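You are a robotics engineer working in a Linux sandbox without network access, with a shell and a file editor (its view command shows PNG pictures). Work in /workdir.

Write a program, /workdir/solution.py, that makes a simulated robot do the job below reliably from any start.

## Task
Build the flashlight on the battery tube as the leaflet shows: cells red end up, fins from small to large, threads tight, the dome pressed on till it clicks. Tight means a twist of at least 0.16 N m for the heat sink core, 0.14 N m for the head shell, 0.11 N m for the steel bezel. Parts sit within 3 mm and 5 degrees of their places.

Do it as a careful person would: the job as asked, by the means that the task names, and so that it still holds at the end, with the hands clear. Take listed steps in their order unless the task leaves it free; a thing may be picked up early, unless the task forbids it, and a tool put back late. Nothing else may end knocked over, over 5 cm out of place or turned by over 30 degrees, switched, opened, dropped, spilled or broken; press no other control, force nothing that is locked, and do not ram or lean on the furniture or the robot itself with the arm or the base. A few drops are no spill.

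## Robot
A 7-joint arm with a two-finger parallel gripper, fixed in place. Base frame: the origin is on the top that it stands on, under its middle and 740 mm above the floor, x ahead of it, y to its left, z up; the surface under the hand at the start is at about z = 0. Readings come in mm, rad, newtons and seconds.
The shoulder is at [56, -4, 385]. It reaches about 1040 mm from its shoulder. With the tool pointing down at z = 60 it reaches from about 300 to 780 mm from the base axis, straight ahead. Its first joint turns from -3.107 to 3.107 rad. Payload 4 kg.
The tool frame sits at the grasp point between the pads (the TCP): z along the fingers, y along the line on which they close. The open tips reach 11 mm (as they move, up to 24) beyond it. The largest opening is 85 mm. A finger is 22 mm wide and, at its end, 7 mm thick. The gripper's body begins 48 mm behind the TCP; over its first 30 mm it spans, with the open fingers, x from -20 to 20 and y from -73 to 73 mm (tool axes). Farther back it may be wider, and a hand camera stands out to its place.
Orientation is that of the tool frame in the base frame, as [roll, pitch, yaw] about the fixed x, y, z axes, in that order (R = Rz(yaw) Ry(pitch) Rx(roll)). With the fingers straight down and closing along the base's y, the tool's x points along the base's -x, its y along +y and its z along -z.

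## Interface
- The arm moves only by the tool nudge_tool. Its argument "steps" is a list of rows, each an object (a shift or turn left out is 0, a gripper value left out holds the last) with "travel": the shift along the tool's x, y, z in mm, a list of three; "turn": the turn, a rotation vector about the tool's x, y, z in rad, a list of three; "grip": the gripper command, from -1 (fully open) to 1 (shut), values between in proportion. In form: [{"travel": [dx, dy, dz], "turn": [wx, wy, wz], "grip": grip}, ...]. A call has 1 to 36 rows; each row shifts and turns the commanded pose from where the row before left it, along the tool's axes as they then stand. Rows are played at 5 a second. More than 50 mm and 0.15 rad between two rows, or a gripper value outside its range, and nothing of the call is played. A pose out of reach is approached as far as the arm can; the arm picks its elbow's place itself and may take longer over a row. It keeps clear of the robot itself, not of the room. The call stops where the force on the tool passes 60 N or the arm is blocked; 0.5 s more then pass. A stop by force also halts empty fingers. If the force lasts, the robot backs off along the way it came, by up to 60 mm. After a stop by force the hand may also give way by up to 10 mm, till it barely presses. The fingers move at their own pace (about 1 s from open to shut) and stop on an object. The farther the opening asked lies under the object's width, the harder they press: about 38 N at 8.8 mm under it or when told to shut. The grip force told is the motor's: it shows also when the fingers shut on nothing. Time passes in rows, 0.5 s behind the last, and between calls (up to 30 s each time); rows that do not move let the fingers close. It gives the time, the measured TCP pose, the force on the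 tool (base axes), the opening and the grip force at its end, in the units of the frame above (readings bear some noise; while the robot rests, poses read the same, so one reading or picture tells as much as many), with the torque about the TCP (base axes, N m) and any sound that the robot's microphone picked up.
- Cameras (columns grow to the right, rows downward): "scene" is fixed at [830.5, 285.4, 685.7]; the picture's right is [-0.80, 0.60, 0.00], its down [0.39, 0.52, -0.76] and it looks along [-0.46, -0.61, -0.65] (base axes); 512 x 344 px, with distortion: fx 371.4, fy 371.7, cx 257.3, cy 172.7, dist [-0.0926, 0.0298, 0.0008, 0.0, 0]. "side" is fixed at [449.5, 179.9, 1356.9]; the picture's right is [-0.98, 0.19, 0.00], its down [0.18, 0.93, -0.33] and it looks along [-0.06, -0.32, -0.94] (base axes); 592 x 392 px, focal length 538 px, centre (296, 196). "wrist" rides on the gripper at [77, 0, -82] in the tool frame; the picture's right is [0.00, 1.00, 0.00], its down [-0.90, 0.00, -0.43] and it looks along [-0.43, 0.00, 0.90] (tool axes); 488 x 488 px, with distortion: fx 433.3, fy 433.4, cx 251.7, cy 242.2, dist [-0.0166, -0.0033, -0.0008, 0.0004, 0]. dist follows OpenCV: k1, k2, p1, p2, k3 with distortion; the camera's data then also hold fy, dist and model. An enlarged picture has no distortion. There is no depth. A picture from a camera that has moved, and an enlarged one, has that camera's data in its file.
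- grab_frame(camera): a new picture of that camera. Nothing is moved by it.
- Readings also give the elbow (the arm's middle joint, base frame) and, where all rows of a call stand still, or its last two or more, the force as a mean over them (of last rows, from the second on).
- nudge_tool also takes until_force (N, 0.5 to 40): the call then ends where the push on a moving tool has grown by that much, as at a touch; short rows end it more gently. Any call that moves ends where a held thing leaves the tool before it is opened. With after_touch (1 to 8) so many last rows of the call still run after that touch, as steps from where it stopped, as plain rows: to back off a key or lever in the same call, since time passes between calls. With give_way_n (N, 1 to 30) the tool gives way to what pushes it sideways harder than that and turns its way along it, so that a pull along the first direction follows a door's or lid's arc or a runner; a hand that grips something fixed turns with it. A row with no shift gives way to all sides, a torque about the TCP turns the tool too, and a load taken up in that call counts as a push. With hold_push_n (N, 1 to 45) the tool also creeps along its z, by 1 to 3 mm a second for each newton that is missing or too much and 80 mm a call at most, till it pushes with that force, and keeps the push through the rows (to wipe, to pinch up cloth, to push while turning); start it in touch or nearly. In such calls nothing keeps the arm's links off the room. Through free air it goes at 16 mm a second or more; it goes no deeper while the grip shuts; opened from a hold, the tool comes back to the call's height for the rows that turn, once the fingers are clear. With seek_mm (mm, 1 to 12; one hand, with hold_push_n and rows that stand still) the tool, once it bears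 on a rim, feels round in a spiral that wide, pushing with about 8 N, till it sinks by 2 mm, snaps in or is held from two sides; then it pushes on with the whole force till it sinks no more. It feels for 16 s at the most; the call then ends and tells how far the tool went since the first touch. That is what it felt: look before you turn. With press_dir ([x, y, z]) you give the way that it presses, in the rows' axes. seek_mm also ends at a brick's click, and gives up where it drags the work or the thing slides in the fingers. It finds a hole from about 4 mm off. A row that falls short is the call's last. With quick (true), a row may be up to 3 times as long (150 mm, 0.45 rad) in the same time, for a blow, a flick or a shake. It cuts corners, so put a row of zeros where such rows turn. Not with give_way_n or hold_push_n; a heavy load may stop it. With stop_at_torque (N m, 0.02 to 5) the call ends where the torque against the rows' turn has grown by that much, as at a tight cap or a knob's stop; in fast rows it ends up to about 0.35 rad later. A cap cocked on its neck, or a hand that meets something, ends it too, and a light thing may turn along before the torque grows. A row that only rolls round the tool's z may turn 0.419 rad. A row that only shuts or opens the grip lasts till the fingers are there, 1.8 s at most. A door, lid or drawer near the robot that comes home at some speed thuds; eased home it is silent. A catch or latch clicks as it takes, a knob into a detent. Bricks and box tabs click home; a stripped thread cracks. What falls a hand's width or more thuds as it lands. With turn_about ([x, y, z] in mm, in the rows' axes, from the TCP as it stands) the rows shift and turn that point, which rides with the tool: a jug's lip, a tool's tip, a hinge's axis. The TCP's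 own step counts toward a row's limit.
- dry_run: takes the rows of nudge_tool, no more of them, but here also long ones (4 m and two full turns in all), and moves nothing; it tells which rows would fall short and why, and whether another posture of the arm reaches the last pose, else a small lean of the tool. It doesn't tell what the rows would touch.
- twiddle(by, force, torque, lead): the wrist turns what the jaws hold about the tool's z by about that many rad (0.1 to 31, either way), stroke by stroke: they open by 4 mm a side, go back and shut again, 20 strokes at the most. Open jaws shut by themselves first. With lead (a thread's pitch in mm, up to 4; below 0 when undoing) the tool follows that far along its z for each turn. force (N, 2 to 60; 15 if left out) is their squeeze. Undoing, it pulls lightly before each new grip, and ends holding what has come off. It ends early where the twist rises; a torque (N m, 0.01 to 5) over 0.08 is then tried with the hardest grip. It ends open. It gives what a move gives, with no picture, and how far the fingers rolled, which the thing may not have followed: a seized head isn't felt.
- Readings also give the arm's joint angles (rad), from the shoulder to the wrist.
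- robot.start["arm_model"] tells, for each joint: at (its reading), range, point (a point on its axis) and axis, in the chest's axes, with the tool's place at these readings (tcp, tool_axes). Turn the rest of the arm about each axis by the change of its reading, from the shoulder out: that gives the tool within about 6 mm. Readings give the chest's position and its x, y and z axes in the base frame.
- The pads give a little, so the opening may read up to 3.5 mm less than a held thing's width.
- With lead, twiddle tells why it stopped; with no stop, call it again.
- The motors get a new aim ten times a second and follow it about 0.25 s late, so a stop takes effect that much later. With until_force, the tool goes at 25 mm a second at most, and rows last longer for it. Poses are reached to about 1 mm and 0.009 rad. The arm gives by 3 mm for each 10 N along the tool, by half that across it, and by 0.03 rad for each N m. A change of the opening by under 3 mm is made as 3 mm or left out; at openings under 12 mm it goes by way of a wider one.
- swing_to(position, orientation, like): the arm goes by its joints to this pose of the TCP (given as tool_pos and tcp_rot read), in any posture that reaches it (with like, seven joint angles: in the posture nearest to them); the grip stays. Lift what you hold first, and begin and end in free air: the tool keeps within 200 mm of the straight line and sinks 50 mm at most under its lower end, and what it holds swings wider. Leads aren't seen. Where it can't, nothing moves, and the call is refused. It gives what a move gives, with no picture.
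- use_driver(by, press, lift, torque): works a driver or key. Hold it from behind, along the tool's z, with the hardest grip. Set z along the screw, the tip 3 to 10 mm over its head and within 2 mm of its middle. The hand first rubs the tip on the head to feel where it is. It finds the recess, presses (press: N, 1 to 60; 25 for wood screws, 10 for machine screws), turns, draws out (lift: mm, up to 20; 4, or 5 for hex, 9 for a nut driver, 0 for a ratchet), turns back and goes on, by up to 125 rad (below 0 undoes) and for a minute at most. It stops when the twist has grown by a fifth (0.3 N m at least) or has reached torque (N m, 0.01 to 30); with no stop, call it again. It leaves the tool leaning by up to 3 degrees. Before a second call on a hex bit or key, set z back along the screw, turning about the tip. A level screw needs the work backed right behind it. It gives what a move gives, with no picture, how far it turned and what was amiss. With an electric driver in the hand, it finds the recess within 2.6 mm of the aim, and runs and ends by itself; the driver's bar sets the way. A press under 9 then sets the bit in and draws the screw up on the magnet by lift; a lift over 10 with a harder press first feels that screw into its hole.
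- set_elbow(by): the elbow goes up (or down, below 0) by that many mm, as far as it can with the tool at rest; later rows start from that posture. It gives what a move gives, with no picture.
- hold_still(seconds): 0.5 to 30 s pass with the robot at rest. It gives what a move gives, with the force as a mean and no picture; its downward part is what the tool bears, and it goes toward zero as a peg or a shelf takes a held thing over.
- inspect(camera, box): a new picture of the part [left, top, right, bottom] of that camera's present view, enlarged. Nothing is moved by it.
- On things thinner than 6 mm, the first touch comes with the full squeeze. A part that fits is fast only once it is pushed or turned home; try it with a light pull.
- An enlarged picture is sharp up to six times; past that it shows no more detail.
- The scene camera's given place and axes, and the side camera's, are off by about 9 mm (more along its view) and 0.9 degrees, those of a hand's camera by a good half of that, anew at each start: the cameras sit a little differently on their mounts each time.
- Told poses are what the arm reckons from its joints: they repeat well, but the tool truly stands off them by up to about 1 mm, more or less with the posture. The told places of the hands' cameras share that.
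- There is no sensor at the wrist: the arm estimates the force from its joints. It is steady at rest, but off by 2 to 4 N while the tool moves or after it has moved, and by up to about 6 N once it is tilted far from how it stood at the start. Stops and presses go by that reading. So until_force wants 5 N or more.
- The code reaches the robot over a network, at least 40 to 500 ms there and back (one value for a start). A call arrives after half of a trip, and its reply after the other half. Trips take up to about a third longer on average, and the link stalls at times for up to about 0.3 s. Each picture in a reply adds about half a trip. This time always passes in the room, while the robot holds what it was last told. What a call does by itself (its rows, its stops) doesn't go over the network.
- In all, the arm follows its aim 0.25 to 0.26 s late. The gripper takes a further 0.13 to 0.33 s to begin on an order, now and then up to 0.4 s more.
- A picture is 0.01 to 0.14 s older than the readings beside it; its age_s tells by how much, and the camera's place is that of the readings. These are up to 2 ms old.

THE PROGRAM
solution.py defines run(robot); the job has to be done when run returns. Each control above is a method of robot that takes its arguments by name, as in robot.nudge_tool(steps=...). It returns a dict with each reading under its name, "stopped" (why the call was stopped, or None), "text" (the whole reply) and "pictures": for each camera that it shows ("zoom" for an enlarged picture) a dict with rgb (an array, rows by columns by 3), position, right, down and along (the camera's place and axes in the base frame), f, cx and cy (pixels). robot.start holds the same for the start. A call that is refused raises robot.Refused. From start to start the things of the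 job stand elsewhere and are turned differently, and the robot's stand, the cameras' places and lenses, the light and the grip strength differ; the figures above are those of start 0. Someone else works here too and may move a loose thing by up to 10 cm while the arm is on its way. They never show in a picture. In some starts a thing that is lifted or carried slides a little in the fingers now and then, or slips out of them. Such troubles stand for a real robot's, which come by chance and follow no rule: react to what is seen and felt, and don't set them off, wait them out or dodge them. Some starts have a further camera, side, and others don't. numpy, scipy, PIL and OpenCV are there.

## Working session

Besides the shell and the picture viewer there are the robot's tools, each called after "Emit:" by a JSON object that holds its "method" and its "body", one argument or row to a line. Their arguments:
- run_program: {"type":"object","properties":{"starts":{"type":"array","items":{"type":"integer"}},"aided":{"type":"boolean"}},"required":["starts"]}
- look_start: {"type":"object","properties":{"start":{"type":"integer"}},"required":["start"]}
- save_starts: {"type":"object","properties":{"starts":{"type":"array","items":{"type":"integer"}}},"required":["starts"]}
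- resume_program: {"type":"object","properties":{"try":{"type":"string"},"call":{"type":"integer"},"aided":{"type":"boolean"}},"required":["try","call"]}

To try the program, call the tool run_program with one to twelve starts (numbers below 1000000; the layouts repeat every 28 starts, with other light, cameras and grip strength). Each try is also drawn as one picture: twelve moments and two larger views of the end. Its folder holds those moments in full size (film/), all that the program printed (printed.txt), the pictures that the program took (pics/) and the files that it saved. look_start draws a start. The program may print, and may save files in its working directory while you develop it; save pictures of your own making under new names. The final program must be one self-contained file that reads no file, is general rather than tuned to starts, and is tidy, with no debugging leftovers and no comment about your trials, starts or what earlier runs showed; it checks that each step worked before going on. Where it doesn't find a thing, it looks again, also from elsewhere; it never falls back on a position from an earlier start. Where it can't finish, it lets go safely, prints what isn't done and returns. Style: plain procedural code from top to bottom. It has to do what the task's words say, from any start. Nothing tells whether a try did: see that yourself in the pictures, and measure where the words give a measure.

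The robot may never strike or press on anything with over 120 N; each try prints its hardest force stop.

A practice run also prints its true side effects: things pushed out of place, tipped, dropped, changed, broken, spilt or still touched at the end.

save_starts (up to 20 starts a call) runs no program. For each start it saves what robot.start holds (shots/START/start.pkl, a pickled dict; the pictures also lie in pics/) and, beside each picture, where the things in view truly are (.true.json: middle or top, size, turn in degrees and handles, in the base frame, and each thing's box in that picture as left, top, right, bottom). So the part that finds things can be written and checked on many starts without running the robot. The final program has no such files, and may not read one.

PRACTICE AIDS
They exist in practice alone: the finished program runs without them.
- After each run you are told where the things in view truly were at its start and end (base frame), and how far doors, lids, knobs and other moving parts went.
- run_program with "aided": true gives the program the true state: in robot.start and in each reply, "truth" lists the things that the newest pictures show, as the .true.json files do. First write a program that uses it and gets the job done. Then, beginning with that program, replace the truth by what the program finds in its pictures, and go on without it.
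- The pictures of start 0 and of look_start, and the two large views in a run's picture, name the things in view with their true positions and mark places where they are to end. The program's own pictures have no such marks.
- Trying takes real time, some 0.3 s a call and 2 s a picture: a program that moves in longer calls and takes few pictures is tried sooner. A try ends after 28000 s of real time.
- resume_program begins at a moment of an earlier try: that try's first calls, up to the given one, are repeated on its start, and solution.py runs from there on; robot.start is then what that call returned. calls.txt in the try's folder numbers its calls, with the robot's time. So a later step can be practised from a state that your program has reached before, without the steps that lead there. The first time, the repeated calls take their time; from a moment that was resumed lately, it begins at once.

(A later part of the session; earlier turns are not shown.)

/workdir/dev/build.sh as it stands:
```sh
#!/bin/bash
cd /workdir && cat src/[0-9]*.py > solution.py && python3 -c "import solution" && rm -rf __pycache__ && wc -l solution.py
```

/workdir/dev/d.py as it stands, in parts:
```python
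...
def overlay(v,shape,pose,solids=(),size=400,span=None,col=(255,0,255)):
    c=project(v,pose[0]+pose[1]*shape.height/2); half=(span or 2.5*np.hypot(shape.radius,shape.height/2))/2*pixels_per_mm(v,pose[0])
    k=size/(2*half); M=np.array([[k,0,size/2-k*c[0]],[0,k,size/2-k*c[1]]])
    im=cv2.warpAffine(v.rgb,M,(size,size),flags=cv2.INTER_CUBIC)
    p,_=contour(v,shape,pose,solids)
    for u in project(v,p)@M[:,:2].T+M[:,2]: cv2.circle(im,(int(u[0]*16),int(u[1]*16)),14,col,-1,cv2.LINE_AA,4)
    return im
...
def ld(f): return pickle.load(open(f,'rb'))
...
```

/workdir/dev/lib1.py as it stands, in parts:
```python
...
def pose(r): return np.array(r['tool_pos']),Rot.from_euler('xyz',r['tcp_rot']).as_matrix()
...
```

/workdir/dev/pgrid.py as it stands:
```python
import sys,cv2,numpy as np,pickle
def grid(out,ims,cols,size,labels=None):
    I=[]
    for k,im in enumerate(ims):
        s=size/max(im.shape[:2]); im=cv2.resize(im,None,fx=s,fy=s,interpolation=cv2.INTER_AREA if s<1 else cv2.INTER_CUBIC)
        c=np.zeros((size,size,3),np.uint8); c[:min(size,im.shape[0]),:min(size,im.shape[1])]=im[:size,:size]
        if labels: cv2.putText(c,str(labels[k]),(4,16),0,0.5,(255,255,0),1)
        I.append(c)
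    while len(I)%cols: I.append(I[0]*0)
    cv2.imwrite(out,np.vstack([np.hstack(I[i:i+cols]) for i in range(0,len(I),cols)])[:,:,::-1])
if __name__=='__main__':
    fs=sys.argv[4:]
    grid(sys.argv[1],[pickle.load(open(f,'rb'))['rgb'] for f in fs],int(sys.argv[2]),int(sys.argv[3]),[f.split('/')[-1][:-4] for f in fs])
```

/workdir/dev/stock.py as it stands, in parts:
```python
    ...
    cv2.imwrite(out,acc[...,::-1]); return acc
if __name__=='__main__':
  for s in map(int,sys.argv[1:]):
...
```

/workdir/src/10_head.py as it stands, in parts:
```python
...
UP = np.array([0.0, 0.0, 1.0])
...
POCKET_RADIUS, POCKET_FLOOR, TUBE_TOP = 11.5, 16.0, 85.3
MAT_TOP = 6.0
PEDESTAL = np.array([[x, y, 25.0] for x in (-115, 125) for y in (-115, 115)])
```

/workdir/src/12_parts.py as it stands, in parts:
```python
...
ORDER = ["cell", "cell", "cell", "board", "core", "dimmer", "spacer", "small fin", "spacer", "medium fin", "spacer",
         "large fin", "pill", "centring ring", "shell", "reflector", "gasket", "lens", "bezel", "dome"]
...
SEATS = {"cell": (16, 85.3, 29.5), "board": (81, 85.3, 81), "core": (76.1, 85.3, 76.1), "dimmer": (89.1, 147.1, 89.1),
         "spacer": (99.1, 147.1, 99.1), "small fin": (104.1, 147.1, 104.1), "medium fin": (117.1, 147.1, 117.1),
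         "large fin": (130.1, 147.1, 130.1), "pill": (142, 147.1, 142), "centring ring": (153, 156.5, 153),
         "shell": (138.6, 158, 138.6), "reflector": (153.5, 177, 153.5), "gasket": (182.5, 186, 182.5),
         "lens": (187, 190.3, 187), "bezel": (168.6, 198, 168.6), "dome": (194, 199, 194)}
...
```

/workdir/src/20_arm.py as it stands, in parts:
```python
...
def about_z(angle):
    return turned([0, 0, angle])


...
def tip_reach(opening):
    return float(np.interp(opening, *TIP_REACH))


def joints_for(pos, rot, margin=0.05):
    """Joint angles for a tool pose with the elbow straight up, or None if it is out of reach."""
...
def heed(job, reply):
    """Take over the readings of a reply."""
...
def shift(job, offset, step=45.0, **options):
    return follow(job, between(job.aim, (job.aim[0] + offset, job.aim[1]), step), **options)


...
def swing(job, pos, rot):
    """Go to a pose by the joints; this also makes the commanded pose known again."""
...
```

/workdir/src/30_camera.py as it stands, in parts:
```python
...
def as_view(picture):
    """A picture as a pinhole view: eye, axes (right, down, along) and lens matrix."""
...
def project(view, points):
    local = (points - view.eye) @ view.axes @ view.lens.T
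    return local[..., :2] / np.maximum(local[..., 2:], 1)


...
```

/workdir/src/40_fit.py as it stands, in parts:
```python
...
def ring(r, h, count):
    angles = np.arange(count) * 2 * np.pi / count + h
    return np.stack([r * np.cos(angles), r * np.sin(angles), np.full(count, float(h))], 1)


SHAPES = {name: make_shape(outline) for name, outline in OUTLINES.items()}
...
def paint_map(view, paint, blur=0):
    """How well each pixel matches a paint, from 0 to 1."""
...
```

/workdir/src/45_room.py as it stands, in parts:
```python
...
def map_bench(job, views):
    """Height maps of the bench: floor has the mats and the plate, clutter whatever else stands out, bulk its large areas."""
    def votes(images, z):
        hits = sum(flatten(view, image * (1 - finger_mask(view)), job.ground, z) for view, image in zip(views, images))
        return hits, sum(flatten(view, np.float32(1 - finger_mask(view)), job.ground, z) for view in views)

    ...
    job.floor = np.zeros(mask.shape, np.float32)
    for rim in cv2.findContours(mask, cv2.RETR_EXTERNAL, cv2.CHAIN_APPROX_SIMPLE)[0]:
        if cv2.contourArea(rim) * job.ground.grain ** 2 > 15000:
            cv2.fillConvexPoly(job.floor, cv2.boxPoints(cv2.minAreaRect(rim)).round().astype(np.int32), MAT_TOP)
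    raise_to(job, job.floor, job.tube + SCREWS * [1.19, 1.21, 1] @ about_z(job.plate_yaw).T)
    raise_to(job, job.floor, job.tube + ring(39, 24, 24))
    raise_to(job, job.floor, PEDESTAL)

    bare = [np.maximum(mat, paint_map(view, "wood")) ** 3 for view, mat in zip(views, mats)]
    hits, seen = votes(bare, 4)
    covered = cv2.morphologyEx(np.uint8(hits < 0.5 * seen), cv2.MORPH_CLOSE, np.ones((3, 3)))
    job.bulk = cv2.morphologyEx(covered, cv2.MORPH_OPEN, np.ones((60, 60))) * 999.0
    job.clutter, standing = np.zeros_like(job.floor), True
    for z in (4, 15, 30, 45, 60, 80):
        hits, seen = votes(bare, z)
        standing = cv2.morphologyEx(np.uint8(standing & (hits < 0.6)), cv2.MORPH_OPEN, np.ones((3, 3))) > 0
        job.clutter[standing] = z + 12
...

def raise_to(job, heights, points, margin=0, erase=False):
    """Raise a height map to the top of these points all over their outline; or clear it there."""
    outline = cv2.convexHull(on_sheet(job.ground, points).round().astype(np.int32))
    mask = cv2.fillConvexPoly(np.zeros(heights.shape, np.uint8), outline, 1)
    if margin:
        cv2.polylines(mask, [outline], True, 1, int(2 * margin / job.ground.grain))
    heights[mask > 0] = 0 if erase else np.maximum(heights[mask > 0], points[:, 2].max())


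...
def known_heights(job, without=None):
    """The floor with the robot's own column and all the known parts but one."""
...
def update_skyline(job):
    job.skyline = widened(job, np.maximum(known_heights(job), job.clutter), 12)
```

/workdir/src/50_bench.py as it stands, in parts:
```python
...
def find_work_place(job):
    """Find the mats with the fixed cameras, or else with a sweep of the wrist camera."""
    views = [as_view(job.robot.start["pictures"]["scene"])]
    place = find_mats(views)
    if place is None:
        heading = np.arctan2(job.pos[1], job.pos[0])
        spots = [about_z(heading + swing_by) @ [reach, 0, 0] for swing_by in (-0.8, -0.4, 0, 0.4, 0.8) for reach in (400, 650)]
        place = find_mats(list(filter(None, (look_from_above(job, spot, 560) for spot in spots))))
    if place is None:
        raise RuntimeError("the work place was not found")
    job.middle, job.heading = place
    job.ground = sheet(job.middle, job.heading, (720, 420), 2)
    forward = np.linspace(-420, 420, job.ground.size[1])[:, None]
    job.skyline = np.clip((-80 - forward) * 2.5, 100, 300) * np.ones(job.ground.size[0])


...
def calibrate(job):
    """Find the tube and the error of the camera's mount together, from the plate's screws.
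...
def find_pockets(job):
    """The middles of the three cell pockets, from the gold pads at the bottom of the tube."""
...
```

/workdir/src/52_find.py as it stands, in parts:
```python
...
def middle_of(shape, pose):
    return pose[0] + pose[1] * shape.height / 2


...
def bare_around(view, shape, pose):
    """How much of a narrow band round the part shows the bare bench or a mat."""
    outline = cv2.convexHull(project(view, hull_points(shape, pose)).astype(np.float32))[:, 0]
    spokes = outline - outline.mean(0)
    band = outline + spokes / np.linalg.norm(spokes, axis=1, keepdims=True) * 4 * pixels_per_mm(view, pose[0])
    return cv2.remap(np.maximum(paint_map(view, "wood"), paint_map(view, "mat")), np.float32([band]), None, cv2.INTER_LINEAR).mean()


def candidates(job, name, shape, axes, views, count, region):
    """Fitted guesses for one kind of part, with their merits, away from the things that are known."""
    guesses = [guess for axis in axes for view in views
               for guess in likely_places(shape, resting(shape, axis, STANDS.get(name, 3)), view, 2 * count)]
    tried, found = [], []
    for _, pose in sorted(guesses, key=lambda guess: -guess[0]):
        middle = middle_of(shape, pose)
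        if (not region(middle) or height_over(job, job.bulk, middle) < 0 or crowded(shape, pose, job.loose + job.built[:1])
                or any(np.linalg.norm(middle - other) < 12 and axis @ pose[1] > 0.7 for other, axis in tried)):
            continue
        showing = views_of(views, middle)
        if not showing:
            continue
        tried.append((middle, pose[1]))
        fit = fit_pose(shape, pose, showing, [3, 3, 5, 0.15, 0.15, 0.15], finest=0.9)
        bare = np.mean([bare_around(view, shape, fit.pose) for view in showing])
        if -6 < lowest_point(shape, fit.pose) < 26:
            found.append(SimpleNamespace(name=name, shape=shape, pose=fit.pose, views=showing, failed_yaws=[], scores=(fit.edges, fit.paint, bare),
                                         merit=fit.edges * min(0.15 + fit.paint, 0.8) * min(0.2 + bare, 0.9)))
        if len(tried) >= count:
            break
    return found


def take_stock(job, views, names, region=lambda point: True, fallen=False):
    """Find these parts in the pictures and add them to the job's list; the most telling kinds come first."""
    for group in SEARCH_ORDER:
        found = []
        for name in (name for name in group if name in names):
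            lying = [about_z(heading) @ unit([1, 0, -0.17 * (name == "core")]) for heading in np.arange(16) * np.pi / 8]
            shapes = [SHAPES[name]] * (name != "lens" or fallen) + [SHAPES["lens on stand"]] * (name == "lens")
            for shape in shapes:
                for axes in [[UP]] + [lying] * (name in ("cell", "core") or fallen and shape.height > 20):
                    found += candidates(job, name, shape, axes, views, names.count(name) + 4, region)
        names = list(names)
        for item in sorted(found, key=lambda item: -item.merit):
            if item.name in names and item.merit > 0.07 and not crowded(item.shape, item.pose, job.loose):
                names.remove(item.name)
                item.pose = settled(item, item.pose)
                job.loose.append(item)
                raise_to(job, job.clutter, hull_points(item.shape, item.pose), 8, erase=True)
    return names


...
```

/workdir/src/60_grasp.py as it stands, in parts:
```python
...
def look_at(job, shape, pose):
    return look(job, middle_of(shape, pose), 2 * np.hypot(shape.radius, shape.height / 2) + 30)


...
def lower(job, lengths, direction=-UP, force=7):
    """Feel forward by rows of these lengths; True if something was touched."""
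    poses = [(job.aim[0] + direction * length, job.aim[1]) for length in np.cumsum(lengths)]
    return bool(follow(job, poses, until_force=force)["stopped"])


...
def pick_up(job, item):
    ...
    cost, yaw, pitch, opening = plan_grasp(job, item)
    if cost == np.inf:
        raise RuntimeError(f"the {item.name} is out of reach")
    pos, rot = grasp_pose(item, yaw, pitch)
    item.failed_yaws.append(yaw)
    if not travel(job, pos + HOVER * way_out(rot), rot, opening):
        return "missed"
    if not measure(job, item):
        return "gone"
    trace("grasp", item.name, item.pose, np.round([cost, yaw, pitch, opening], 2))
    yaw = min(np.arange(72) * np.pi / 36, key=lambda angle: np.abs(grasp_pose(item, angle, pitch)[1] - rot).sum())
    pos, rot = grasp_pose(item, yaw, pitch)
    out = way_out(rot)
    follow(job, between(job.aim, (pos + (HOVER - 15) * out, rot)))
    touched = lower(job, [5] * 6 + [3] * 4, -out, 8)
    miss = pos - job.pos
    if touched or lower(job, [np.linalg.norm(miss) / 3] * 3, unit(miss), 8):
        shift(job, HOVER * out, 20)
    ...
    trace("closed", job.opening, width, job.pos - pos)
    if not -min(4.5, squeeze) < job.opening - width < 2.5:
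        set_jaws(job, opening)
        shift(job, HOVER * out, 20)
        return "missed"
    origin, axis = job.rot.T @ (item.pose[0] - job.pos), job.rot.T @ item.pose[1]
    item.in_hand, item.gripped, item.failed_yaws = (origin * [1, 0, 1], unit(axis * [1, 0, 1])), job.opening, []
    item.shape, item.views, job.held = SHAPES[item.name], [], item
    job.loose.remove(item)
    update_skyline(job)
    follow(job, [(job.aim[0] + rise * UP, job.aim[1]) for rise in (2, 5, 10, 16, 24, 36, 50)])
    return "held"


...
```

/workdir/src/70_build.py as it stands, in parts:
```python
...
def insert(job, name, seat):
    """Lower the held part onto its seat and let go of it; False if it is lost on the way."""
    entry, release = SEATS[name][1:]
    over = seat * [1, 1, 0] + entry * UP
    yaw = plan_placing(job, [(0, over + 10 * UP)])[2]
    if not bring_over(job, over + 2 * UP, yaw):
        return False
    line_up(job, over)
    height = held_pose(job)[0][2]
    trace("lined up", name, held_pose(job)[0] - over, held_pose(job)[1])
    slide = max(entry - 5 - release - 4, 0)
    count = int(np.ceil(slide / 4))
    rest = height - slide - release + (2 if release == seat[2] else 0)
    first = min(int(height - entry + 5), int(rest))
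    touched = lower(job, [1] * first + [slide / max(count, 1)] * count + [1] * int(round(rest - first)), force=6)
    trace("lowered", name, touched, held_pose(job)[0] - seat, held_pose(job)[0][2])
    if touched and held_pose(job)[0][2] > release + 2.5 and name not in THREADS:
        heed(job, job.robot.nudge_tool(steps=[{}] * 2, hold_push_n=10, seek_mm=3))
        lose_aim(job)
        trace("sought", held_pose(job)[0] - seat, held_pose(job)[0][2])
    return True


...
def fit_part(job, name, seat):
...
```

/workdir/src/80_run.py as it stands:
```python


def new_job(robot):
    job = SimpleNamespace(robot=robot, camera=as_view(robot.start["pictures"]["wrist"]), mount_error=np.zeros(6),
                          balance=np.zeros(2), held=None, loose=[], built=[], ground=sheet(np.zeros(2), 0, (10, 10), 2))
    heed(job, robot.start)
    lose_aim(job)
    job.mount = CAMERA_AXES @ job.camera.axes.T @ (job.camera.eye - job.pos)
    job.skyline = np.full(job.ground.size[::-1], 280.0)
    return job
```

View /workdir/dev/a.png

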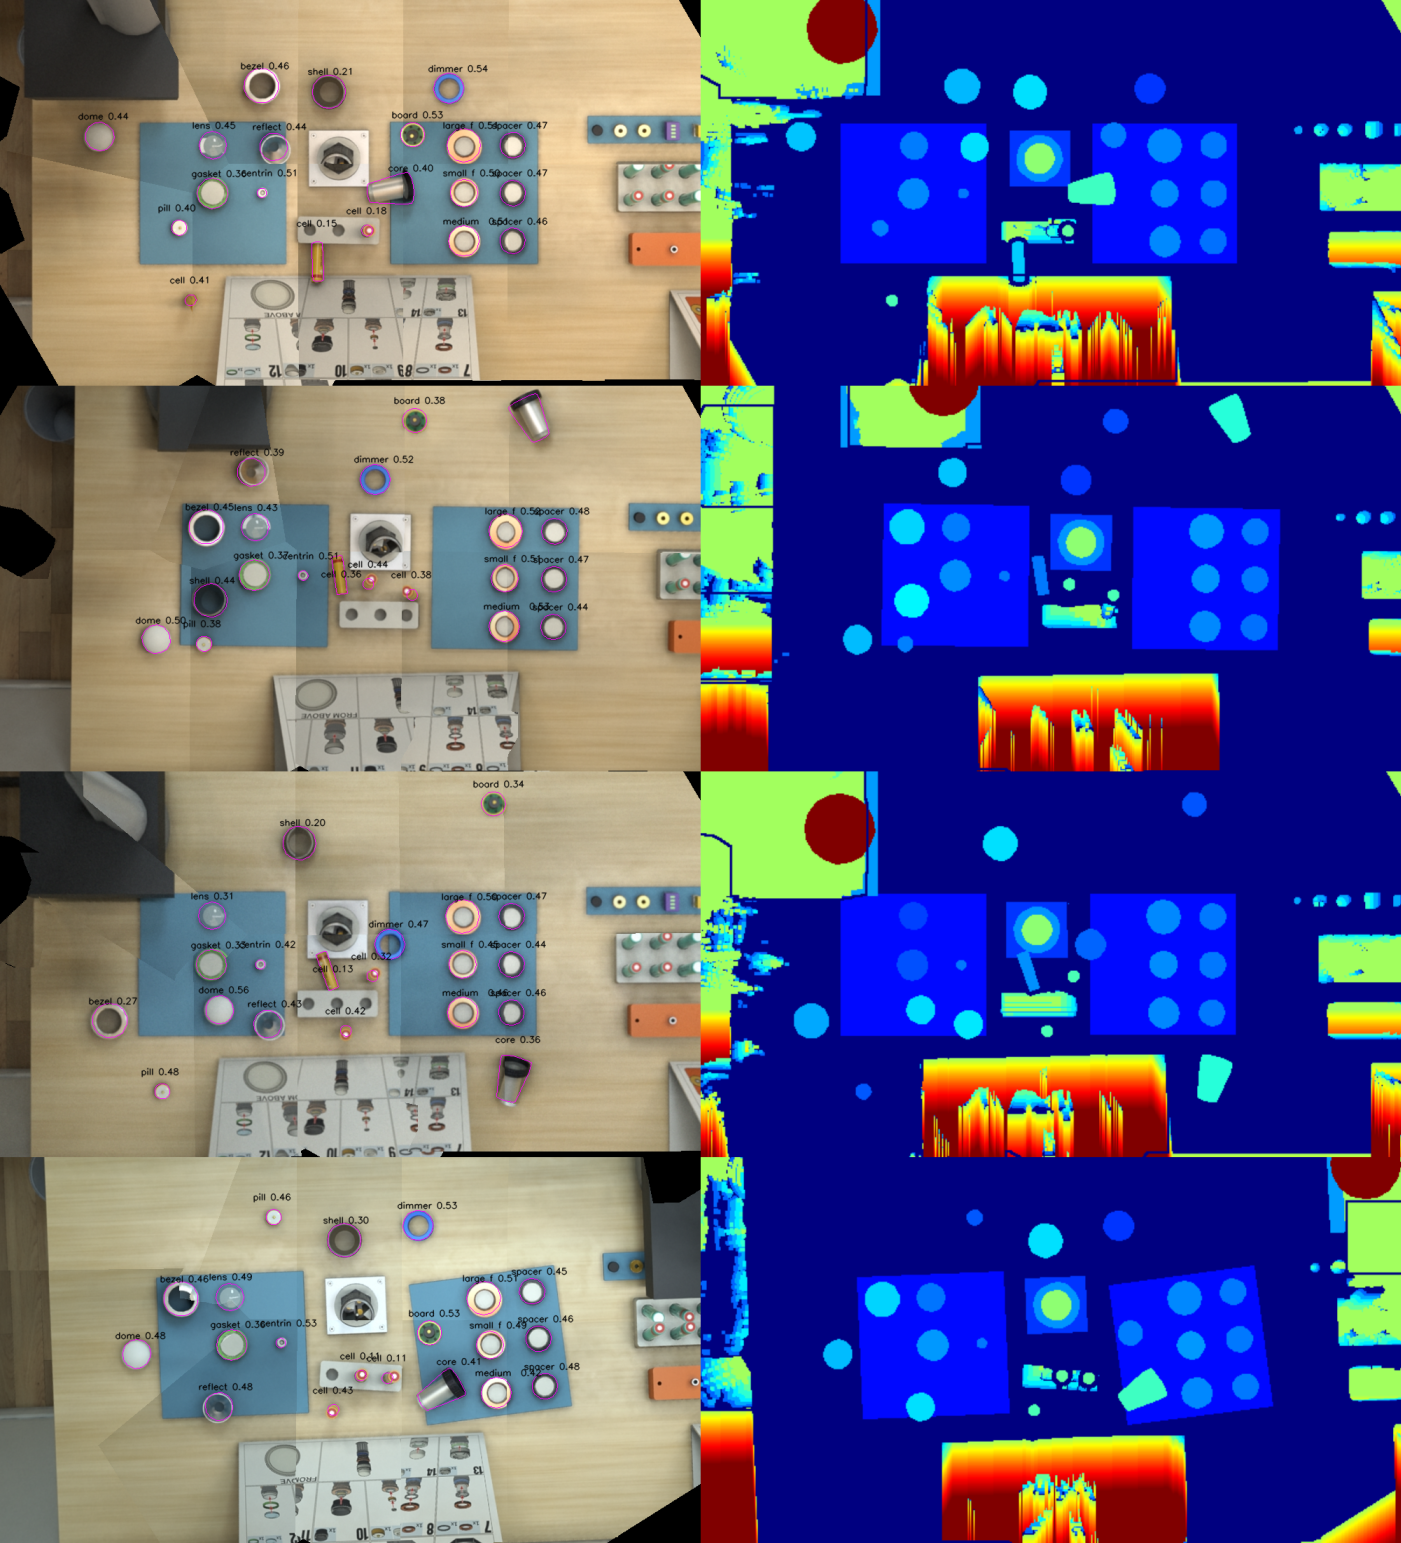

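```bash
cd /workdir; python3 - <<'E'
p='/workdir/src/45_room.py'
s=open(p).read()
a=s.index("    bare = [np.maximum(mat"); b=s.index("def raise_to(")
s=s[:a]+'''    hits, seen = votes([np.maximum(mat, paint_map(view, "wood")) ** 3 for view, mat in zip(views, mats)], 4)
    covered = cv2.morphologyEx(np.uint8(hits <= 0.5 * seen), cv2.MORPH_CLOSE, np.ones((3, 3)))
    job.bulk = cv2.morphologyEx(covered, cv2.MORPH_OPEN, np.ones((60, 60))) * 999.0
    job.clutter = cv2.morphologyEx(covered, cv2.MORPH_OPEN, np.ones((4, 4))) * np.float32(22)
    back = job.ground.size[1] // 2 - 30
    leaning = np.cumsum(job.bulk[back::-1] > 0, 0) * LEAFLET_SLOPE * job.ground.grain
    job.clutter[back::-1] = np.where(leaning > 0, np.minimum(leaning, 320), job.clutter[back::-1])
    raise_to(job, job.clutter, job.tube + ring(70, 0, 16), erase=True)


'''+s[b:]
s=s.replace("np.maximum(known_heights(job), job.clutter), 12)","np.maximum(known_heights(job), np.maximum(job.clutter, 75 * (job.clutter > 0))), 12)")
open(p,'w').write(s)
p='/workdir/src/10_head.py'
s=open(p).read()
s=s.replace("MAT_TOP = 6.0\n","MAT_TOP, LEAFLET_SLOPE = 6.0, 2.5\n")
open(p,'w').write(s)
p='/workdir/src/50_bench.py'
s=open(p).read()
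s=s.replace("np.clip((-80 - forward) * 2.5, 100, 300)","np.clip((-80 - forward) * LEAFLET_SLOPE, 100, 300)")
open(p,'w').write(s)
E
cat >> src/80_run.py <<'E'


def prepare(job):
    shift(job, 90 * UP)
    find_work_place(job)
    calibrate(job)
    job.built.append(SimpleNamespace(name="tube", shape=SHAPES["tube"], pose=(job.tube, UP)))
    views = survey(job)
    map_bench(job, views)
    take_stock(job, views, ORDER)
    update_skyline(job)
    job.pockets = find_pockets(job)


def build(job):
    for index in range(len(job.built) - 1, len(ORDER)):
        checkpoint(job)
        name = ORDER[index]
        seat = job.pockets[index] if name == "cell" else job.tube + SEATS[name][0] * UP
        if name == "spacer":
            seat = seat + 13 * ORDER[:index].count("spacer") * UP
        fit_part(job, name, seat)
E
python3 - <<'E'
p='/workdir/src/70_build.py'
s=open(p).read()
s=s.replace("    entry, release = SEATS[name][1:]\n","    entry, release = SEATS[name][1], seat[2] + SEATS[name][2] - SEATS[name][0]\n")
open(p,'w').write(s)
E
cat > src/90_dev.py <<'E'


import pickle, time, zlib, base64, traceback
np.set_printoptions(precision=2, suppress=True, linewidth=200)
DEV = SimpleNamespace(t=0, calls=0, fits=0, view=None, log=[], pics=[])
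STATES = {}
def trace(*a): print(f"[{DEV.calls} {DEV.t:.0f}s]", *a, flush=True)
def keep(name, obj): pickle.dump(obj, open(name + '.pkl', 'wb'))
def bare(view): return SimpleNamespace(**{**vars(view), 'maps': {}})
def checkpoint(job):
    state = {k: v for k, v in vars(job).items() if k not in ('robot', 'camera')}
    state['loose'] = [SimpleNamespace(**{**vars(i), 'views': [], 'shape': [n for n in SHAPES if SHAPES[n] is i.shape][0]}) for i in job.loose]
    state['built'] = [SimpleNamespace(**{**vars(i), 'views': [], 'shape': i.name}) for i in job.built]
    open(f'state_{len(job.built) - 1:02d}.bin', 'wb').write(zlib.compress(pickle.dumps((DEV.t, DEV.calls, state))))
    trace('---- checkpoint', len(job.built) - 1, (ORDER + ['end'])[len(job.built) - 1], f'cpu {time.process_time():.0f}')
class Spy:
    def __init__(self, robot): self.r, self.start, self.Refused = robot, robot.start, robot.Refused
    def __getattr__(self, name):
        def call(**k):
            DEV.calls += 1
            reply = getattr(self.r, name)(**k)
            DEV.t = reply.get('time', DEV.t)
            DEV.log.append(f"{DEV.calls} {name} {({a: (len(b) if a == 'steps' else b) for a, b in k.items() if a not in ('like', 'position', 'orientation')})} | " + ' '.join(f"{n}={reply.get(n)}" for n in ('time', 'tool_pos', 'force', 'ft_torque', 'gripper_width', 'stopped')))
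            extra = [l for l in reply['text'].splitlines() if 'sound' in l.lower() or 'heard' in l.lower()]
            if reply.get('stopped') and 'until_force' not in k or extra or 'seek_mm' in k or 'hold_push_n' in k: trace('  !', name, reply.get('stopped'), extra, reply.get('force'), reply['text'][:300] if 'seek_mm' in k else '')
            return reply
        return call
_look, _fit, _survey = look, fit_pose, survey
def look(job, point=None, span=None):
    DEV.view = _look(job, point, span); DEV.view.call = DEV.calls
    return DEV.view
def survey(job):
    views = _survey(job)
    keep(f'survey_{DEV.calls}', (SimpleNamespace(**{k: v for k, v in vars(job).items() if k not in ('robot', 'loose', 'built', 'held')}), [bare(v) for v in views]))
    return views
def fit_pose(shape, pose, views, spread, frame=np.eye(3), solids=(), finest=0.2):
    fit = _fit(shape, pose, views, spread, frame, solids, finest)
    if finest < 0.8 and views[0] is DEV.view:
        name = [n for n in SHAPES if SHAPES[n] is shape][0]
        keep(f'fit_{DEV.view.call:04d}', (name, bare(views[0]), pose, fit, [([n for n in SHAPES if SHAPES[n] is s][0], p) for s, p in solids]))
    return fit
def run(robot):
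    spy = Spy(robot)
    job = new_job(spy) if robot.start['time'] < 1 else None
    try:
        if job is None:
            DEV.t, DEV.calls, state = min((pickle.loads(zlib.decompress(base64.b64decode(s))) for s in STATES.values()),
                                          key=lambda s: np.linalg.norm(s[2]['pos'] - robot.start['tool_pos']))
            job = SimpleNamespace(robot=spy, **state)
            job.camera = as_view(robot.grab_frame(camera='wrist')['pictures']['wrist']); DEV.calls += 1
            for item in job.loose + job.built: item.shape = SHAPES[item.shape]
            heed(job, robot.start)
        else:
            prepare(job)
            trace('stock', [(i.name, round(float(i.merit), 2)) for i in job.loose if i.merit < 0.25], len(job.loose))
        build(job)
        checkpoint(job)
    except Exception:
        traceback.print_exc(); trace('FAILED', traceback.format_exc()[-600:])
    open('log.txt', 'w').write('\n'.join(DEV.log))
E
dev/build.sh
```

```text
1380 solution.py
```

Emit:
{"method": "run_program", "body": {
  "starts": [14,0,3]
}}

```text
start 14: the simulator could not run this start; take another

start 0: the simulator could not run this start; take another

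start 3: the simulator could not run this start; take another
```

```bash
cd /workdir; ls runs | tail -8; ls -la runs/$(ls runs | tail -1) | head; wc solution.py; python3 -B -c "import solution; print('ok')"
```

```text
014_start17
014_start19
014_start20
014_start23
014_start8
015_start0
015_start14
015_start3
total 10148
drwxr-xr-x  4 agent agent     4096 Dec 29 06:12 .
drwxr-xr-x 24 agent agent     4096 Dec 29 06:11 ..
drwxr-xr-x  2 agent agent     4096 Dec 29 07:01 .link
drwxr-xr-x  2 agent agent     4096 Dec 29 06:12 pics
-rw-r--r--  1 agent agent      233 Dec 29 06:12 printed.txt
-rw-r--r--  1 agent agent    69840 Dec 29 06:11 solution.py
-rw-r--r--  1 agent agent 10295484 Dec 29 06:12 survey_55.pkl
 1380  8842 69840 solution.py
ok
```

Emit:
{"method": "run_program", "body": {
  "starts": [14]
}}

```text
start 14: the program ran to its end; ended at 248 s after 108 calls; force stops 0; side effects: none; picture: runs/016_start14/film.png
truly, at the start (base frame, mm): yellow cell middle [433.0, -271.0, 33.0], turned 2.0 degrees; yellow cell middle [403.0, -330.0, 38.0], turned -143.0 degrees; yellow cell middle [348.0, -248.0, 33.0], turned 25.0 degrees; driver board middle [367.0, -89.0, 7.0], turned -137.0 degrees; dimmer ring middle [551.0, -258.0, 11.0], turned -172.0 degrees; spacer ring middle [706.0, -154.0, 17.0], turned -172.0 degrees; small copper fin middle [634.0, -246.0, 18.0], turned -172.0 degrees; spacer ring middle [717.0, -235.0, 17.0], turned -172.0 degrees; medium copper fin middle [645.0, -328.0, 18.0], turned -172.0 degrees; spacer ring middle [729.0, -316.0, 17.0], turned -172.0 degrees; large copper fin middle [622.0, -165.0, 18.0], turned -172.0 degrees; led pill middle [352.0, -11.0, 7.0], turned -2.0 degrees; reflector middle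 [-42.0, -231.0, 16.0], turned 125.0 degrees; glow gasket middle [185.0, -233.0, 15.0], turned -180.0 degrees; domed lens middle [185.0, -151.0, 19.0], turned -180.0 degrees; heat sink core middle [562.0, -339.0, 42.0], turned -172.0 degrees
truly, at the end (base frame, mm): yellow cell middle [406.0, -162.0, 49.0], turned -4.0 degrees; yellow cell middle [403.0, -330.0, 38.0], turned -143.0 degrees; yellow cell middle [388.0, -173.0, 49.0], turned 30.0 degrees; driver board middle [367.0, -89.0, 7.0], turned -137.0 degrees; dimmer ring middle [551.0, -258.0, 11.0], turned -172.0 degrees; spacer ring middle [706.0, -154.0, 17.0], turned -172.0 degrees; small copper fin middle [634.0, -246.0, 18.0], turned -172.0 degrees; spacer ring middle [717.0, -235.0, 17.0], turned -172.0 degrees; medium copper fin middle [645.0, -328.0, 18.0], turned -172.0 degrees; spacer ring middle [729.0, -316.0, 17.0], turned -172.0 degrees; large copper fin middle [622.0, -165.0, 18.0], turned -172.0 degrees; led pill middle [352.0, -11.0, 7.0], turned -2.0 degrees; reflector middle [-42.0, -231.0, 16.0], turned 125.0 degrees; glow gasket middle [185.0, -233.0, 15.0], turned -180.0 degrees; domed lens middle [185.0, -151.0, 19.0], turned -180.0 degrees; heat sink core middle [562.0, -339.0, 42.0], turned -172.0 degrees
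   2.05    4.34   -0.     -0.     -0.    399.08 -172.81    0.     -0.26    0.07   -0.05   -1.24    8.47    0.38   -0.39    0.38    0.09   -0.03   -0.08   -0.03] 11 92 0.1319293876968075 21.60414248478858
[56 148s] pockets 0.13928235720473087 0.9673451150452017 0.0018245047351259488
[56 148s] stock [('shell', 0.23), ('cell', 0.09)] 20
[56 148s] ---- checkpoint 0 cell cpu 38
[59 158s] grasp cell (array([ 431.52, -270.83,    0.  ]), array([0., 0., 1.])) [ 0.01  3.14  0.   36.4 ]
[63 166s] closed 18.0 18.4 [-0.32  0.53 -0.32]
[64 168s] pick cell held
[67 171s] in hand cell [ 2.46 -0.   81.03] [ 1.9  -0.    0.23] [-0.  0. -1.] 0.75 0.8
[73 178s] lined up cell [-0.03  0.58  5.46] [0. 0. 1.]
[74 184s] lowered cell False [-0.38  0.42 13.46] 29.45501578267796
[77 187s] seat cell [-1.58 -0.96 -0.81] 15.190533023651824 [0.02 0.03 1.  ] 0.7 0.36
[77 187s] ---- checkpoint 1 cell cpu 39
[80 191s] grasp cell (array([ 347.05, -247.98,    0.  ]), array([0., 0., 1.])) [ 0.01  3.14  0.   36.4 ]
[84 199s] closed 18.4 18.4 [-0.15 -0.02  0.08]
[85 201s] pick cell held
[88 204s] in hand cell [ 1.41 -0.46 81.58] [ 1.46 -0.46  0.38] [-0.    0.01 -1.  ] 0.75 0.78
[94 211s] lined up cell [-0.32  0.48  4.83] [-0.  0.  1.]
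[95 217s] lowered cell False [-0.12 -0.52 13.73] 29.729331857795714
[98 220s] seat cell [ 0.68  2.16 -0.61] 15.393260164026408 [-0.03 -0.05  1.  ] 0.57 0.35
[98 220s] ---- checkpoint 2 cell cpu 40
[102 232s] pick cell gone
Traceback (most recent call last):
  File "solution.py", line 1376, in run
    build(job)
    ~~~~~^^^^^
  File "solution.py", line 1320, in build
    fit_part(job, name, seat)
    ~~~~~~~~^^^^^^^^^^^^^^^^^
  File "solution.py", line 1279, in fit_part
    fetch(job, name, near)
    ~~~~~^^^^^^^^^^^^^^^^^
  File "solution.py", line 1206, in fetch
    result = pick_up(job, item)
  File "solution.py", line 1069, in pick_up
    raise RuntimeError(f"the {item.name} is out of reach")
RuntimeError: the cell is out of reach
[108 247s] FAILED Traceback (most recent call last):
  File "solution.py", line 1376, in run
    build(job)
    ~~~~~^^^^^
  File "solution.py", line 1320, in build
    fit_part(job, name, seat)
    ~~~~~~~~^^^^^^^^^^^^^^^^^
  File "solution.py", line 1279, in fit_part
    fetch(job, name, near)
    ~~~~~^^^^^^^^^^^^^^^^^
  File "solution.py", line 1206, in fetch
    result = pick_up(job, item)
  File "solution.py", line 1069, in pick_up
    raise RuntimeError(f"the {item.name} is out of reach")
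RuntimeError: the cell is out of reach
```

```bash
cd /workdir; cat > dev/fits.py <<'E'
"""fits.py RUN [call numbers or names...]: overlays of saved fits -> dev/a.png"""
from d import *
def tiles(run,sel,size=300,raw=False):
    out=[]
    for f in sorted(glob.glob(f'/workdir/runs/{run}/fit_*.pkl')):
        n=int(f[-8:-4]); name,v,prior,fit,sol=ld(f)
        if sel and not any((s.isdigit() and int(s)==n) or s==name or ('-' in s and int(s.split('-')[0])<=n<=int(s.split('-')[1])) for s in sel): continue
        sh=SHAPES[name]; im=overlay(v,sh,fit.pose,[(SHAPES[a],p) for a,p in sol],size=size)
        if raw: out.append(overlay(v,sh,fit.pose,size=size,col=None))
        cv2.putText(im,f'{run[-3:]} {n} {name[:8]} {fit.edges:.2f} {fit.paint:.2f}',(3,14),0,0.48,(255,255,0),1,cv2.LINE_AA); out.append(im)
    return out
def sheet_out(T,cols=5):
    T=T+[np.zeros_like(T[0])]*(-len(T)%cols if len(T)>cols else 0)
    cv2.imwrite('/workdir/dev/a.png',np.vstack([np.hstack(T[i:i+cols]) for i in range(0,len(T),cols)])[...,::-1])
if __name__=='__main__':
    a=sys.argv[1:]; raw='-r' in a; a=[x for x in a if x!='-r']; size=300
    if a[0].startswith('-s'): size=int(a.pop(0)[2:])
    T=[]
    for part in ' '.join(a).split(' + '):
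        p=[x.replace('_',' ') if i else x for i,x in enumerate(part.split())]; T+=tiles(p[0],p[1:],size,raw)
    sheet_out(T,1500//size)
E
sed -i 's/    for u in project(v,p)@M\[:,:2\].T+M\[:,2\]: cv2.circle/    for u in (project(v,p)@M[:,:2].T+M[:,2] if col else []): cv2.circle/' dev/d.py
head -c 600 runs/016_start14/printed.txt; cat runs/015_start14/printed.txt; dev/py dev/fits.py 016_start14
```

```text
[33 74s] calibrate [   0.84    2.05    4.34   -0.     -0.     -0.    399.08 -172.81    0.     -0.26    0.07   -0.05   -1.24    8.47    0.38   -0.39    0.38    0.09   -0.03   -0.08   -0.03] 11 92 0.1319293876968075 21.60414248478858
[56 148s] pockets 0.13928235720473087 0.9673451150452017 0.0018245047351259488
[56 148s] stock [('shell', 0.23), ('cell', 0.09)] 20
[56 148s] ---- checkpoint 0 cell cpu 38
[59 158s] grasp cell (array([ 431.52, -270.83,    0.  ]), array([0., 0., 1.])) [ 0.01  3.14  0.   36.4 ]
[63 166s] closed 18.0 18.4 [-0.32  0.53 -0.32]
[64 168s] pick cell held
[67 171s] in hand c[33 74s] calibrate [   0.76    1.79    4.3    -0.     -0.      0.    399.13 -172.77    0.     -0.15   -0.01    0.06   16.87  -13.62   -0.14   -0.21    0.43    0.02   -0.16    0.3     0.06] 11 92 0.1617373635995989 34.7218372649379
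```

View /workdir/dev/a.png

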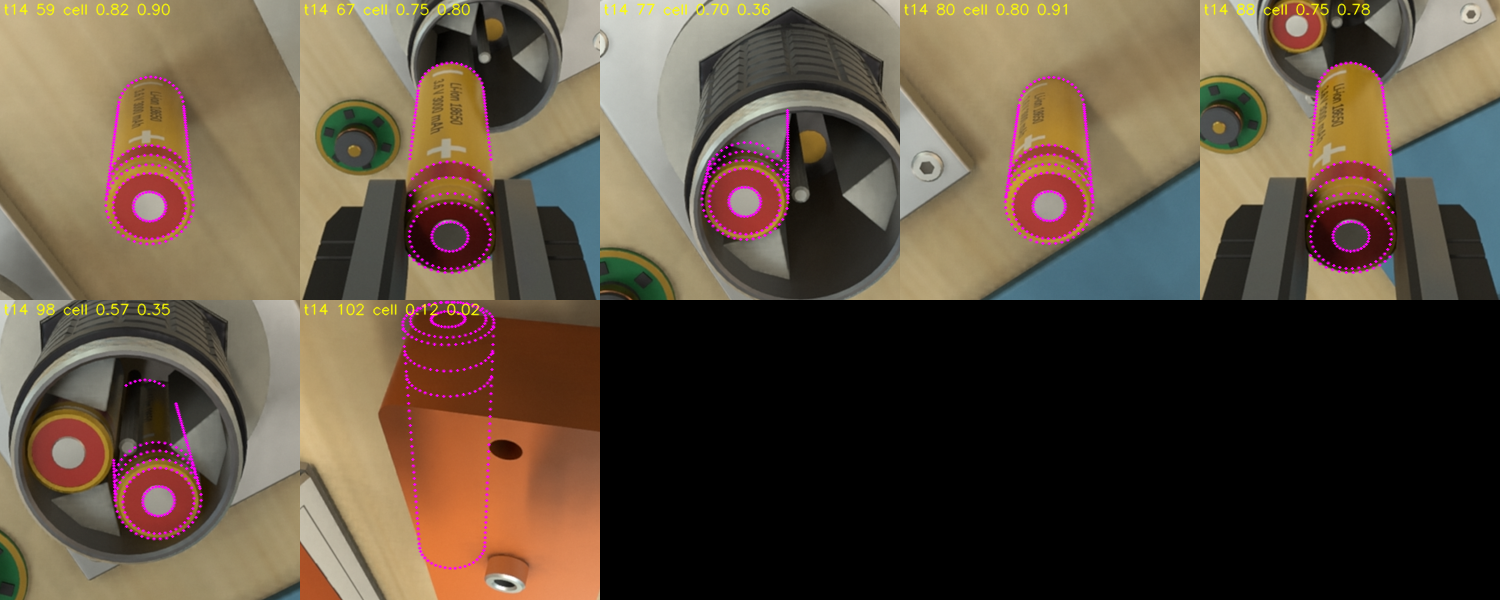

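```bash
cd /workdir; cat > /tmp/t.py <<'E'
from d import *
np.set_printoptions(precision=2,suppress=True)
T=[]
for n in (59,67,80,88):
    name,v,prior,fit,sol=ld(f'runs/016_start14/fit_{n:04d}.pkl'); sh=SHAPES[name]
    pos,rot=v.tool
    for k in range(2):
        f=fit_pose(sh,fit.pose,[v],[1,1,2,.02,.02,.02]); fit=f
    print(n,pos,rot[:,0],rot[:,2],f.pose[0],rot.T@(f.pose[0]-pos),rot.T@f.pose[1],f.edges)
    if n in(67,88):
        k=1.6; im=cv2.resize(v.rgb,None,fx=k,fy=k,interpolation=cv2.INTER_CUBIC); h=v.opening/2; tip=tip_reach(v.opening)
        for s in(1,-1):
            P=[(11,s*h,z) for z in np.arange(tip,tip-38,-2)]+[(-11,s*h,z) for z in np.arange(tip,tip-38,-2)]+[(11,s*(h+y),tip) for y in range(8)]
            for u in (project(v,pos+np.array(P)@rot.T)+.5)*k-.5: cv2.circle(im,(int(u[0]*16),int(u[1]*16)),20,(255,0,255),-1,cv2.LINE_AA,4)
        T.append(im)
cv2.imwrite('dev/a.png',np.hstack(T)[...,::-1])
job,V=ld(glob.glob('runs/016_start14/survey_*.pkl')[0]); job.loose=[]; job.held=None; job.built=[SimpleNamespace(shape=SHAPES['tube'],pose=(job.tube,UP))]
map_bench(job,V)
for c in candidates(job,'cell',SHAPES['cell'],[UP],V,7,lambda p:True): print(c.pose,np.round(c.scores,2),c.merit)
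E
dev/py /tmp/t.py
```

```text
59 [ 430.25 -270.42  141.41] [ 0.85 -0.53  0.  ] [ 0. -0. -1.] [ 431.38 -270.88   -0.51] [  0.91  -0.05 141.92] [ 0. -0. -1.] 0.8265015691773504
67 [ 403.07 -162.57  187.94] [ 0.87 -0.5   0.  ] [ 0. -0. -1.] [ 405.56 -163.88  106.97] [ 2.47 -0.   80.98] [-0.  0. -1.] 0.7515748065450917
80 [ 344.94 -247.55  141.14] [ 0.81 -0.59  0.  ] [ 0. -0. -1.] [ 347.   -247.93   -0.31] [  1.49  -0.63 141.46] [ 0. -0. -1.] 0.8026598341921543
88 [ 385.43 -170.95  188.37] [ 0.87 -0.5   0.01] [ 0.01 -0.   -1.  ] [ 387.27 -171.33  106.71] [ 1.37 -0.45 81.67] [-0.    0.01 -1.  ] 0.7518508994514174
(array([ 432.04, -271.81,    0.23]), array([0.  , 0.01, 1.  ])) [0.57 0.69 0.99] 0.40690900447616823
(array([ 347.48, -248.37,    0.17]), array([0., 0., 1.])) [0.62 0.65 1.  ] 0.4460528532430483
(array([ 405.59, -331.03,    4.89]), array([-0.04,  0.02,  1.  ])) [0.58 0.38 0.04] 0.07500656543539638
(array([ 898.16, -242.62,    6.04]), array([-0.05, -0.05,  1.  ])) [0.46 0.08 0.2 ] 0.040630615590581766
(array([ 949.68, -242.31,   -0.19]), array([-0.09, -0.03,  1.  ])) [0.56 0.07 0.01] 0.025710537720390312
(array([ 266.91, -235.08,    3.36]), array([-0.1 ,  0.16,  0.98])) [0.23 0.   1.  ] 0.03067077892057357
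(array([ 945.37, -197.04,    7.44]), array([-0.08, -0.04,  1.  ])) [0.44 0.05 0.04] 0.020644733878646244
```

View /workdir/dev/a.png

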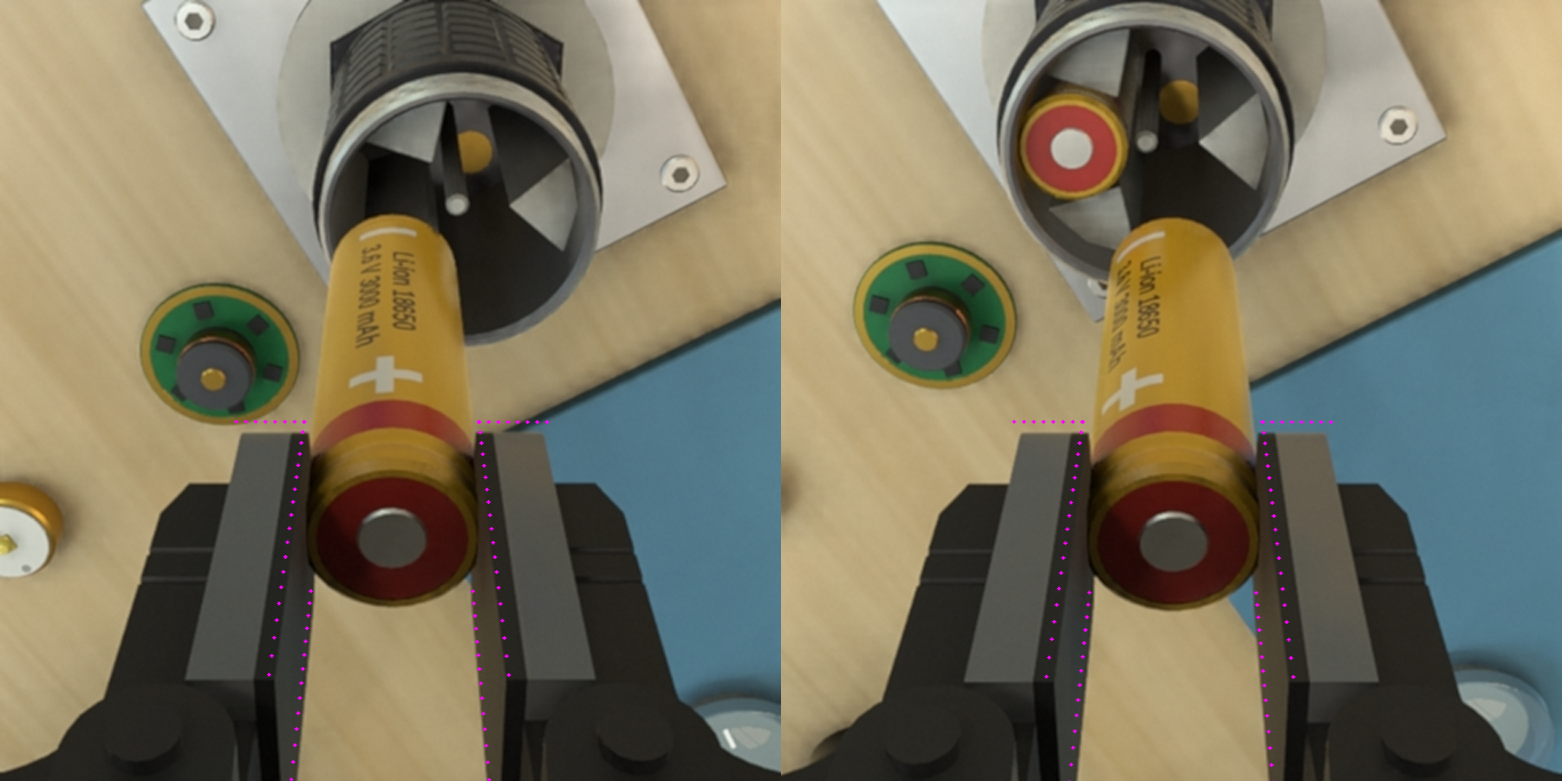

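```bash
cd /workdir; python3 - <<'E'
p='/workdir/src/52_find.py'
s=open(p).read()
s=s.replace("bare = np.mean([bare_around(view, shape, fit.pose) for view in showing])","in_holder = name == \"cell\" and pose[1][2] > 0.7\n        bare = 0.6 if in_holder else np.mean([bare_around(view, shape, fit.pose) for view in showing])")
s=s.replace("item.merit > 0.07","item.merit > 0.11")
s=s.replace("""or any(np.linalg.norm(middle - other) < 12 and axis @ pose[1] > 0.7 for other, axis in tried)):""","""or any(np.linalg.norm(middle - other) < 12 and axis @ pose[1] > 0.7 for other, axis in tried)
                or sum(kind == name and np.linalg.norm(middle - other) < 20 for kind, other in job.mistaken) > 1):""")
open(p,'w').write(s)
p='/workdir/src/60_grasp.py'
s=open(p).read()
s=s.replace("""        raise RuntimeError(f"the {item.name} is out of reach")
""","""        return "gone"
""")
s=s.replace("""            job.loose.remove(item)
            near = item.pose[0]
""","""            job.loose.remove(item)
            near = middle_of(item.shape, item.pose)
            job.mistaken.append((name, near))
""")
open(p,'w').write(s)
p='/workdir/src/80_run.py'
s=open(p).read()
s=s.replace("loose=[], built=[],","loose=[], built=[], mistaken=[],")
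open(p,'w').write(s)
p='/workdir/src/90_dev.py'
s=open(p).read()
s=s.replace("def run(robot):","""_measure, _pick = measure, pick_up
def measure(job, item):
    ok = _measure(job, item)
    pos, rot = job.aim
    if ok and rot[2, 2] < -0.99 and item.pose[1][2] > 0.999 and len(job.built) % 3 == 1:
        first = item.pose
        for turn in (2.0, -2.0):
            if joints_for(pos, rot @ about_z(turn), 0.02) is not None or True:
                swing(job, pos, rot @ about_z(turn))
                fit = fit_pose(item.shape, first, [look_at(job, item.shape, first)], [1, 1, 0, 0, 0, 0])
                trace('rolled', item.name, turn, rot.T @ (fit.pose[0] - first[0]), round(fit.edges, 2))
        swing(job, pos, rot)
    return ok
def run(robot):""")
open(p,'w').write(s)
p='/workdir/dev/stock.py'
s=open(p).read()
s=s.replace("job.loose=[];","job.loose=[]; job.mistaken=[];")
open(p,'w').write(s)
E
dev/build.sh
```

```text
1396 solution.py
```

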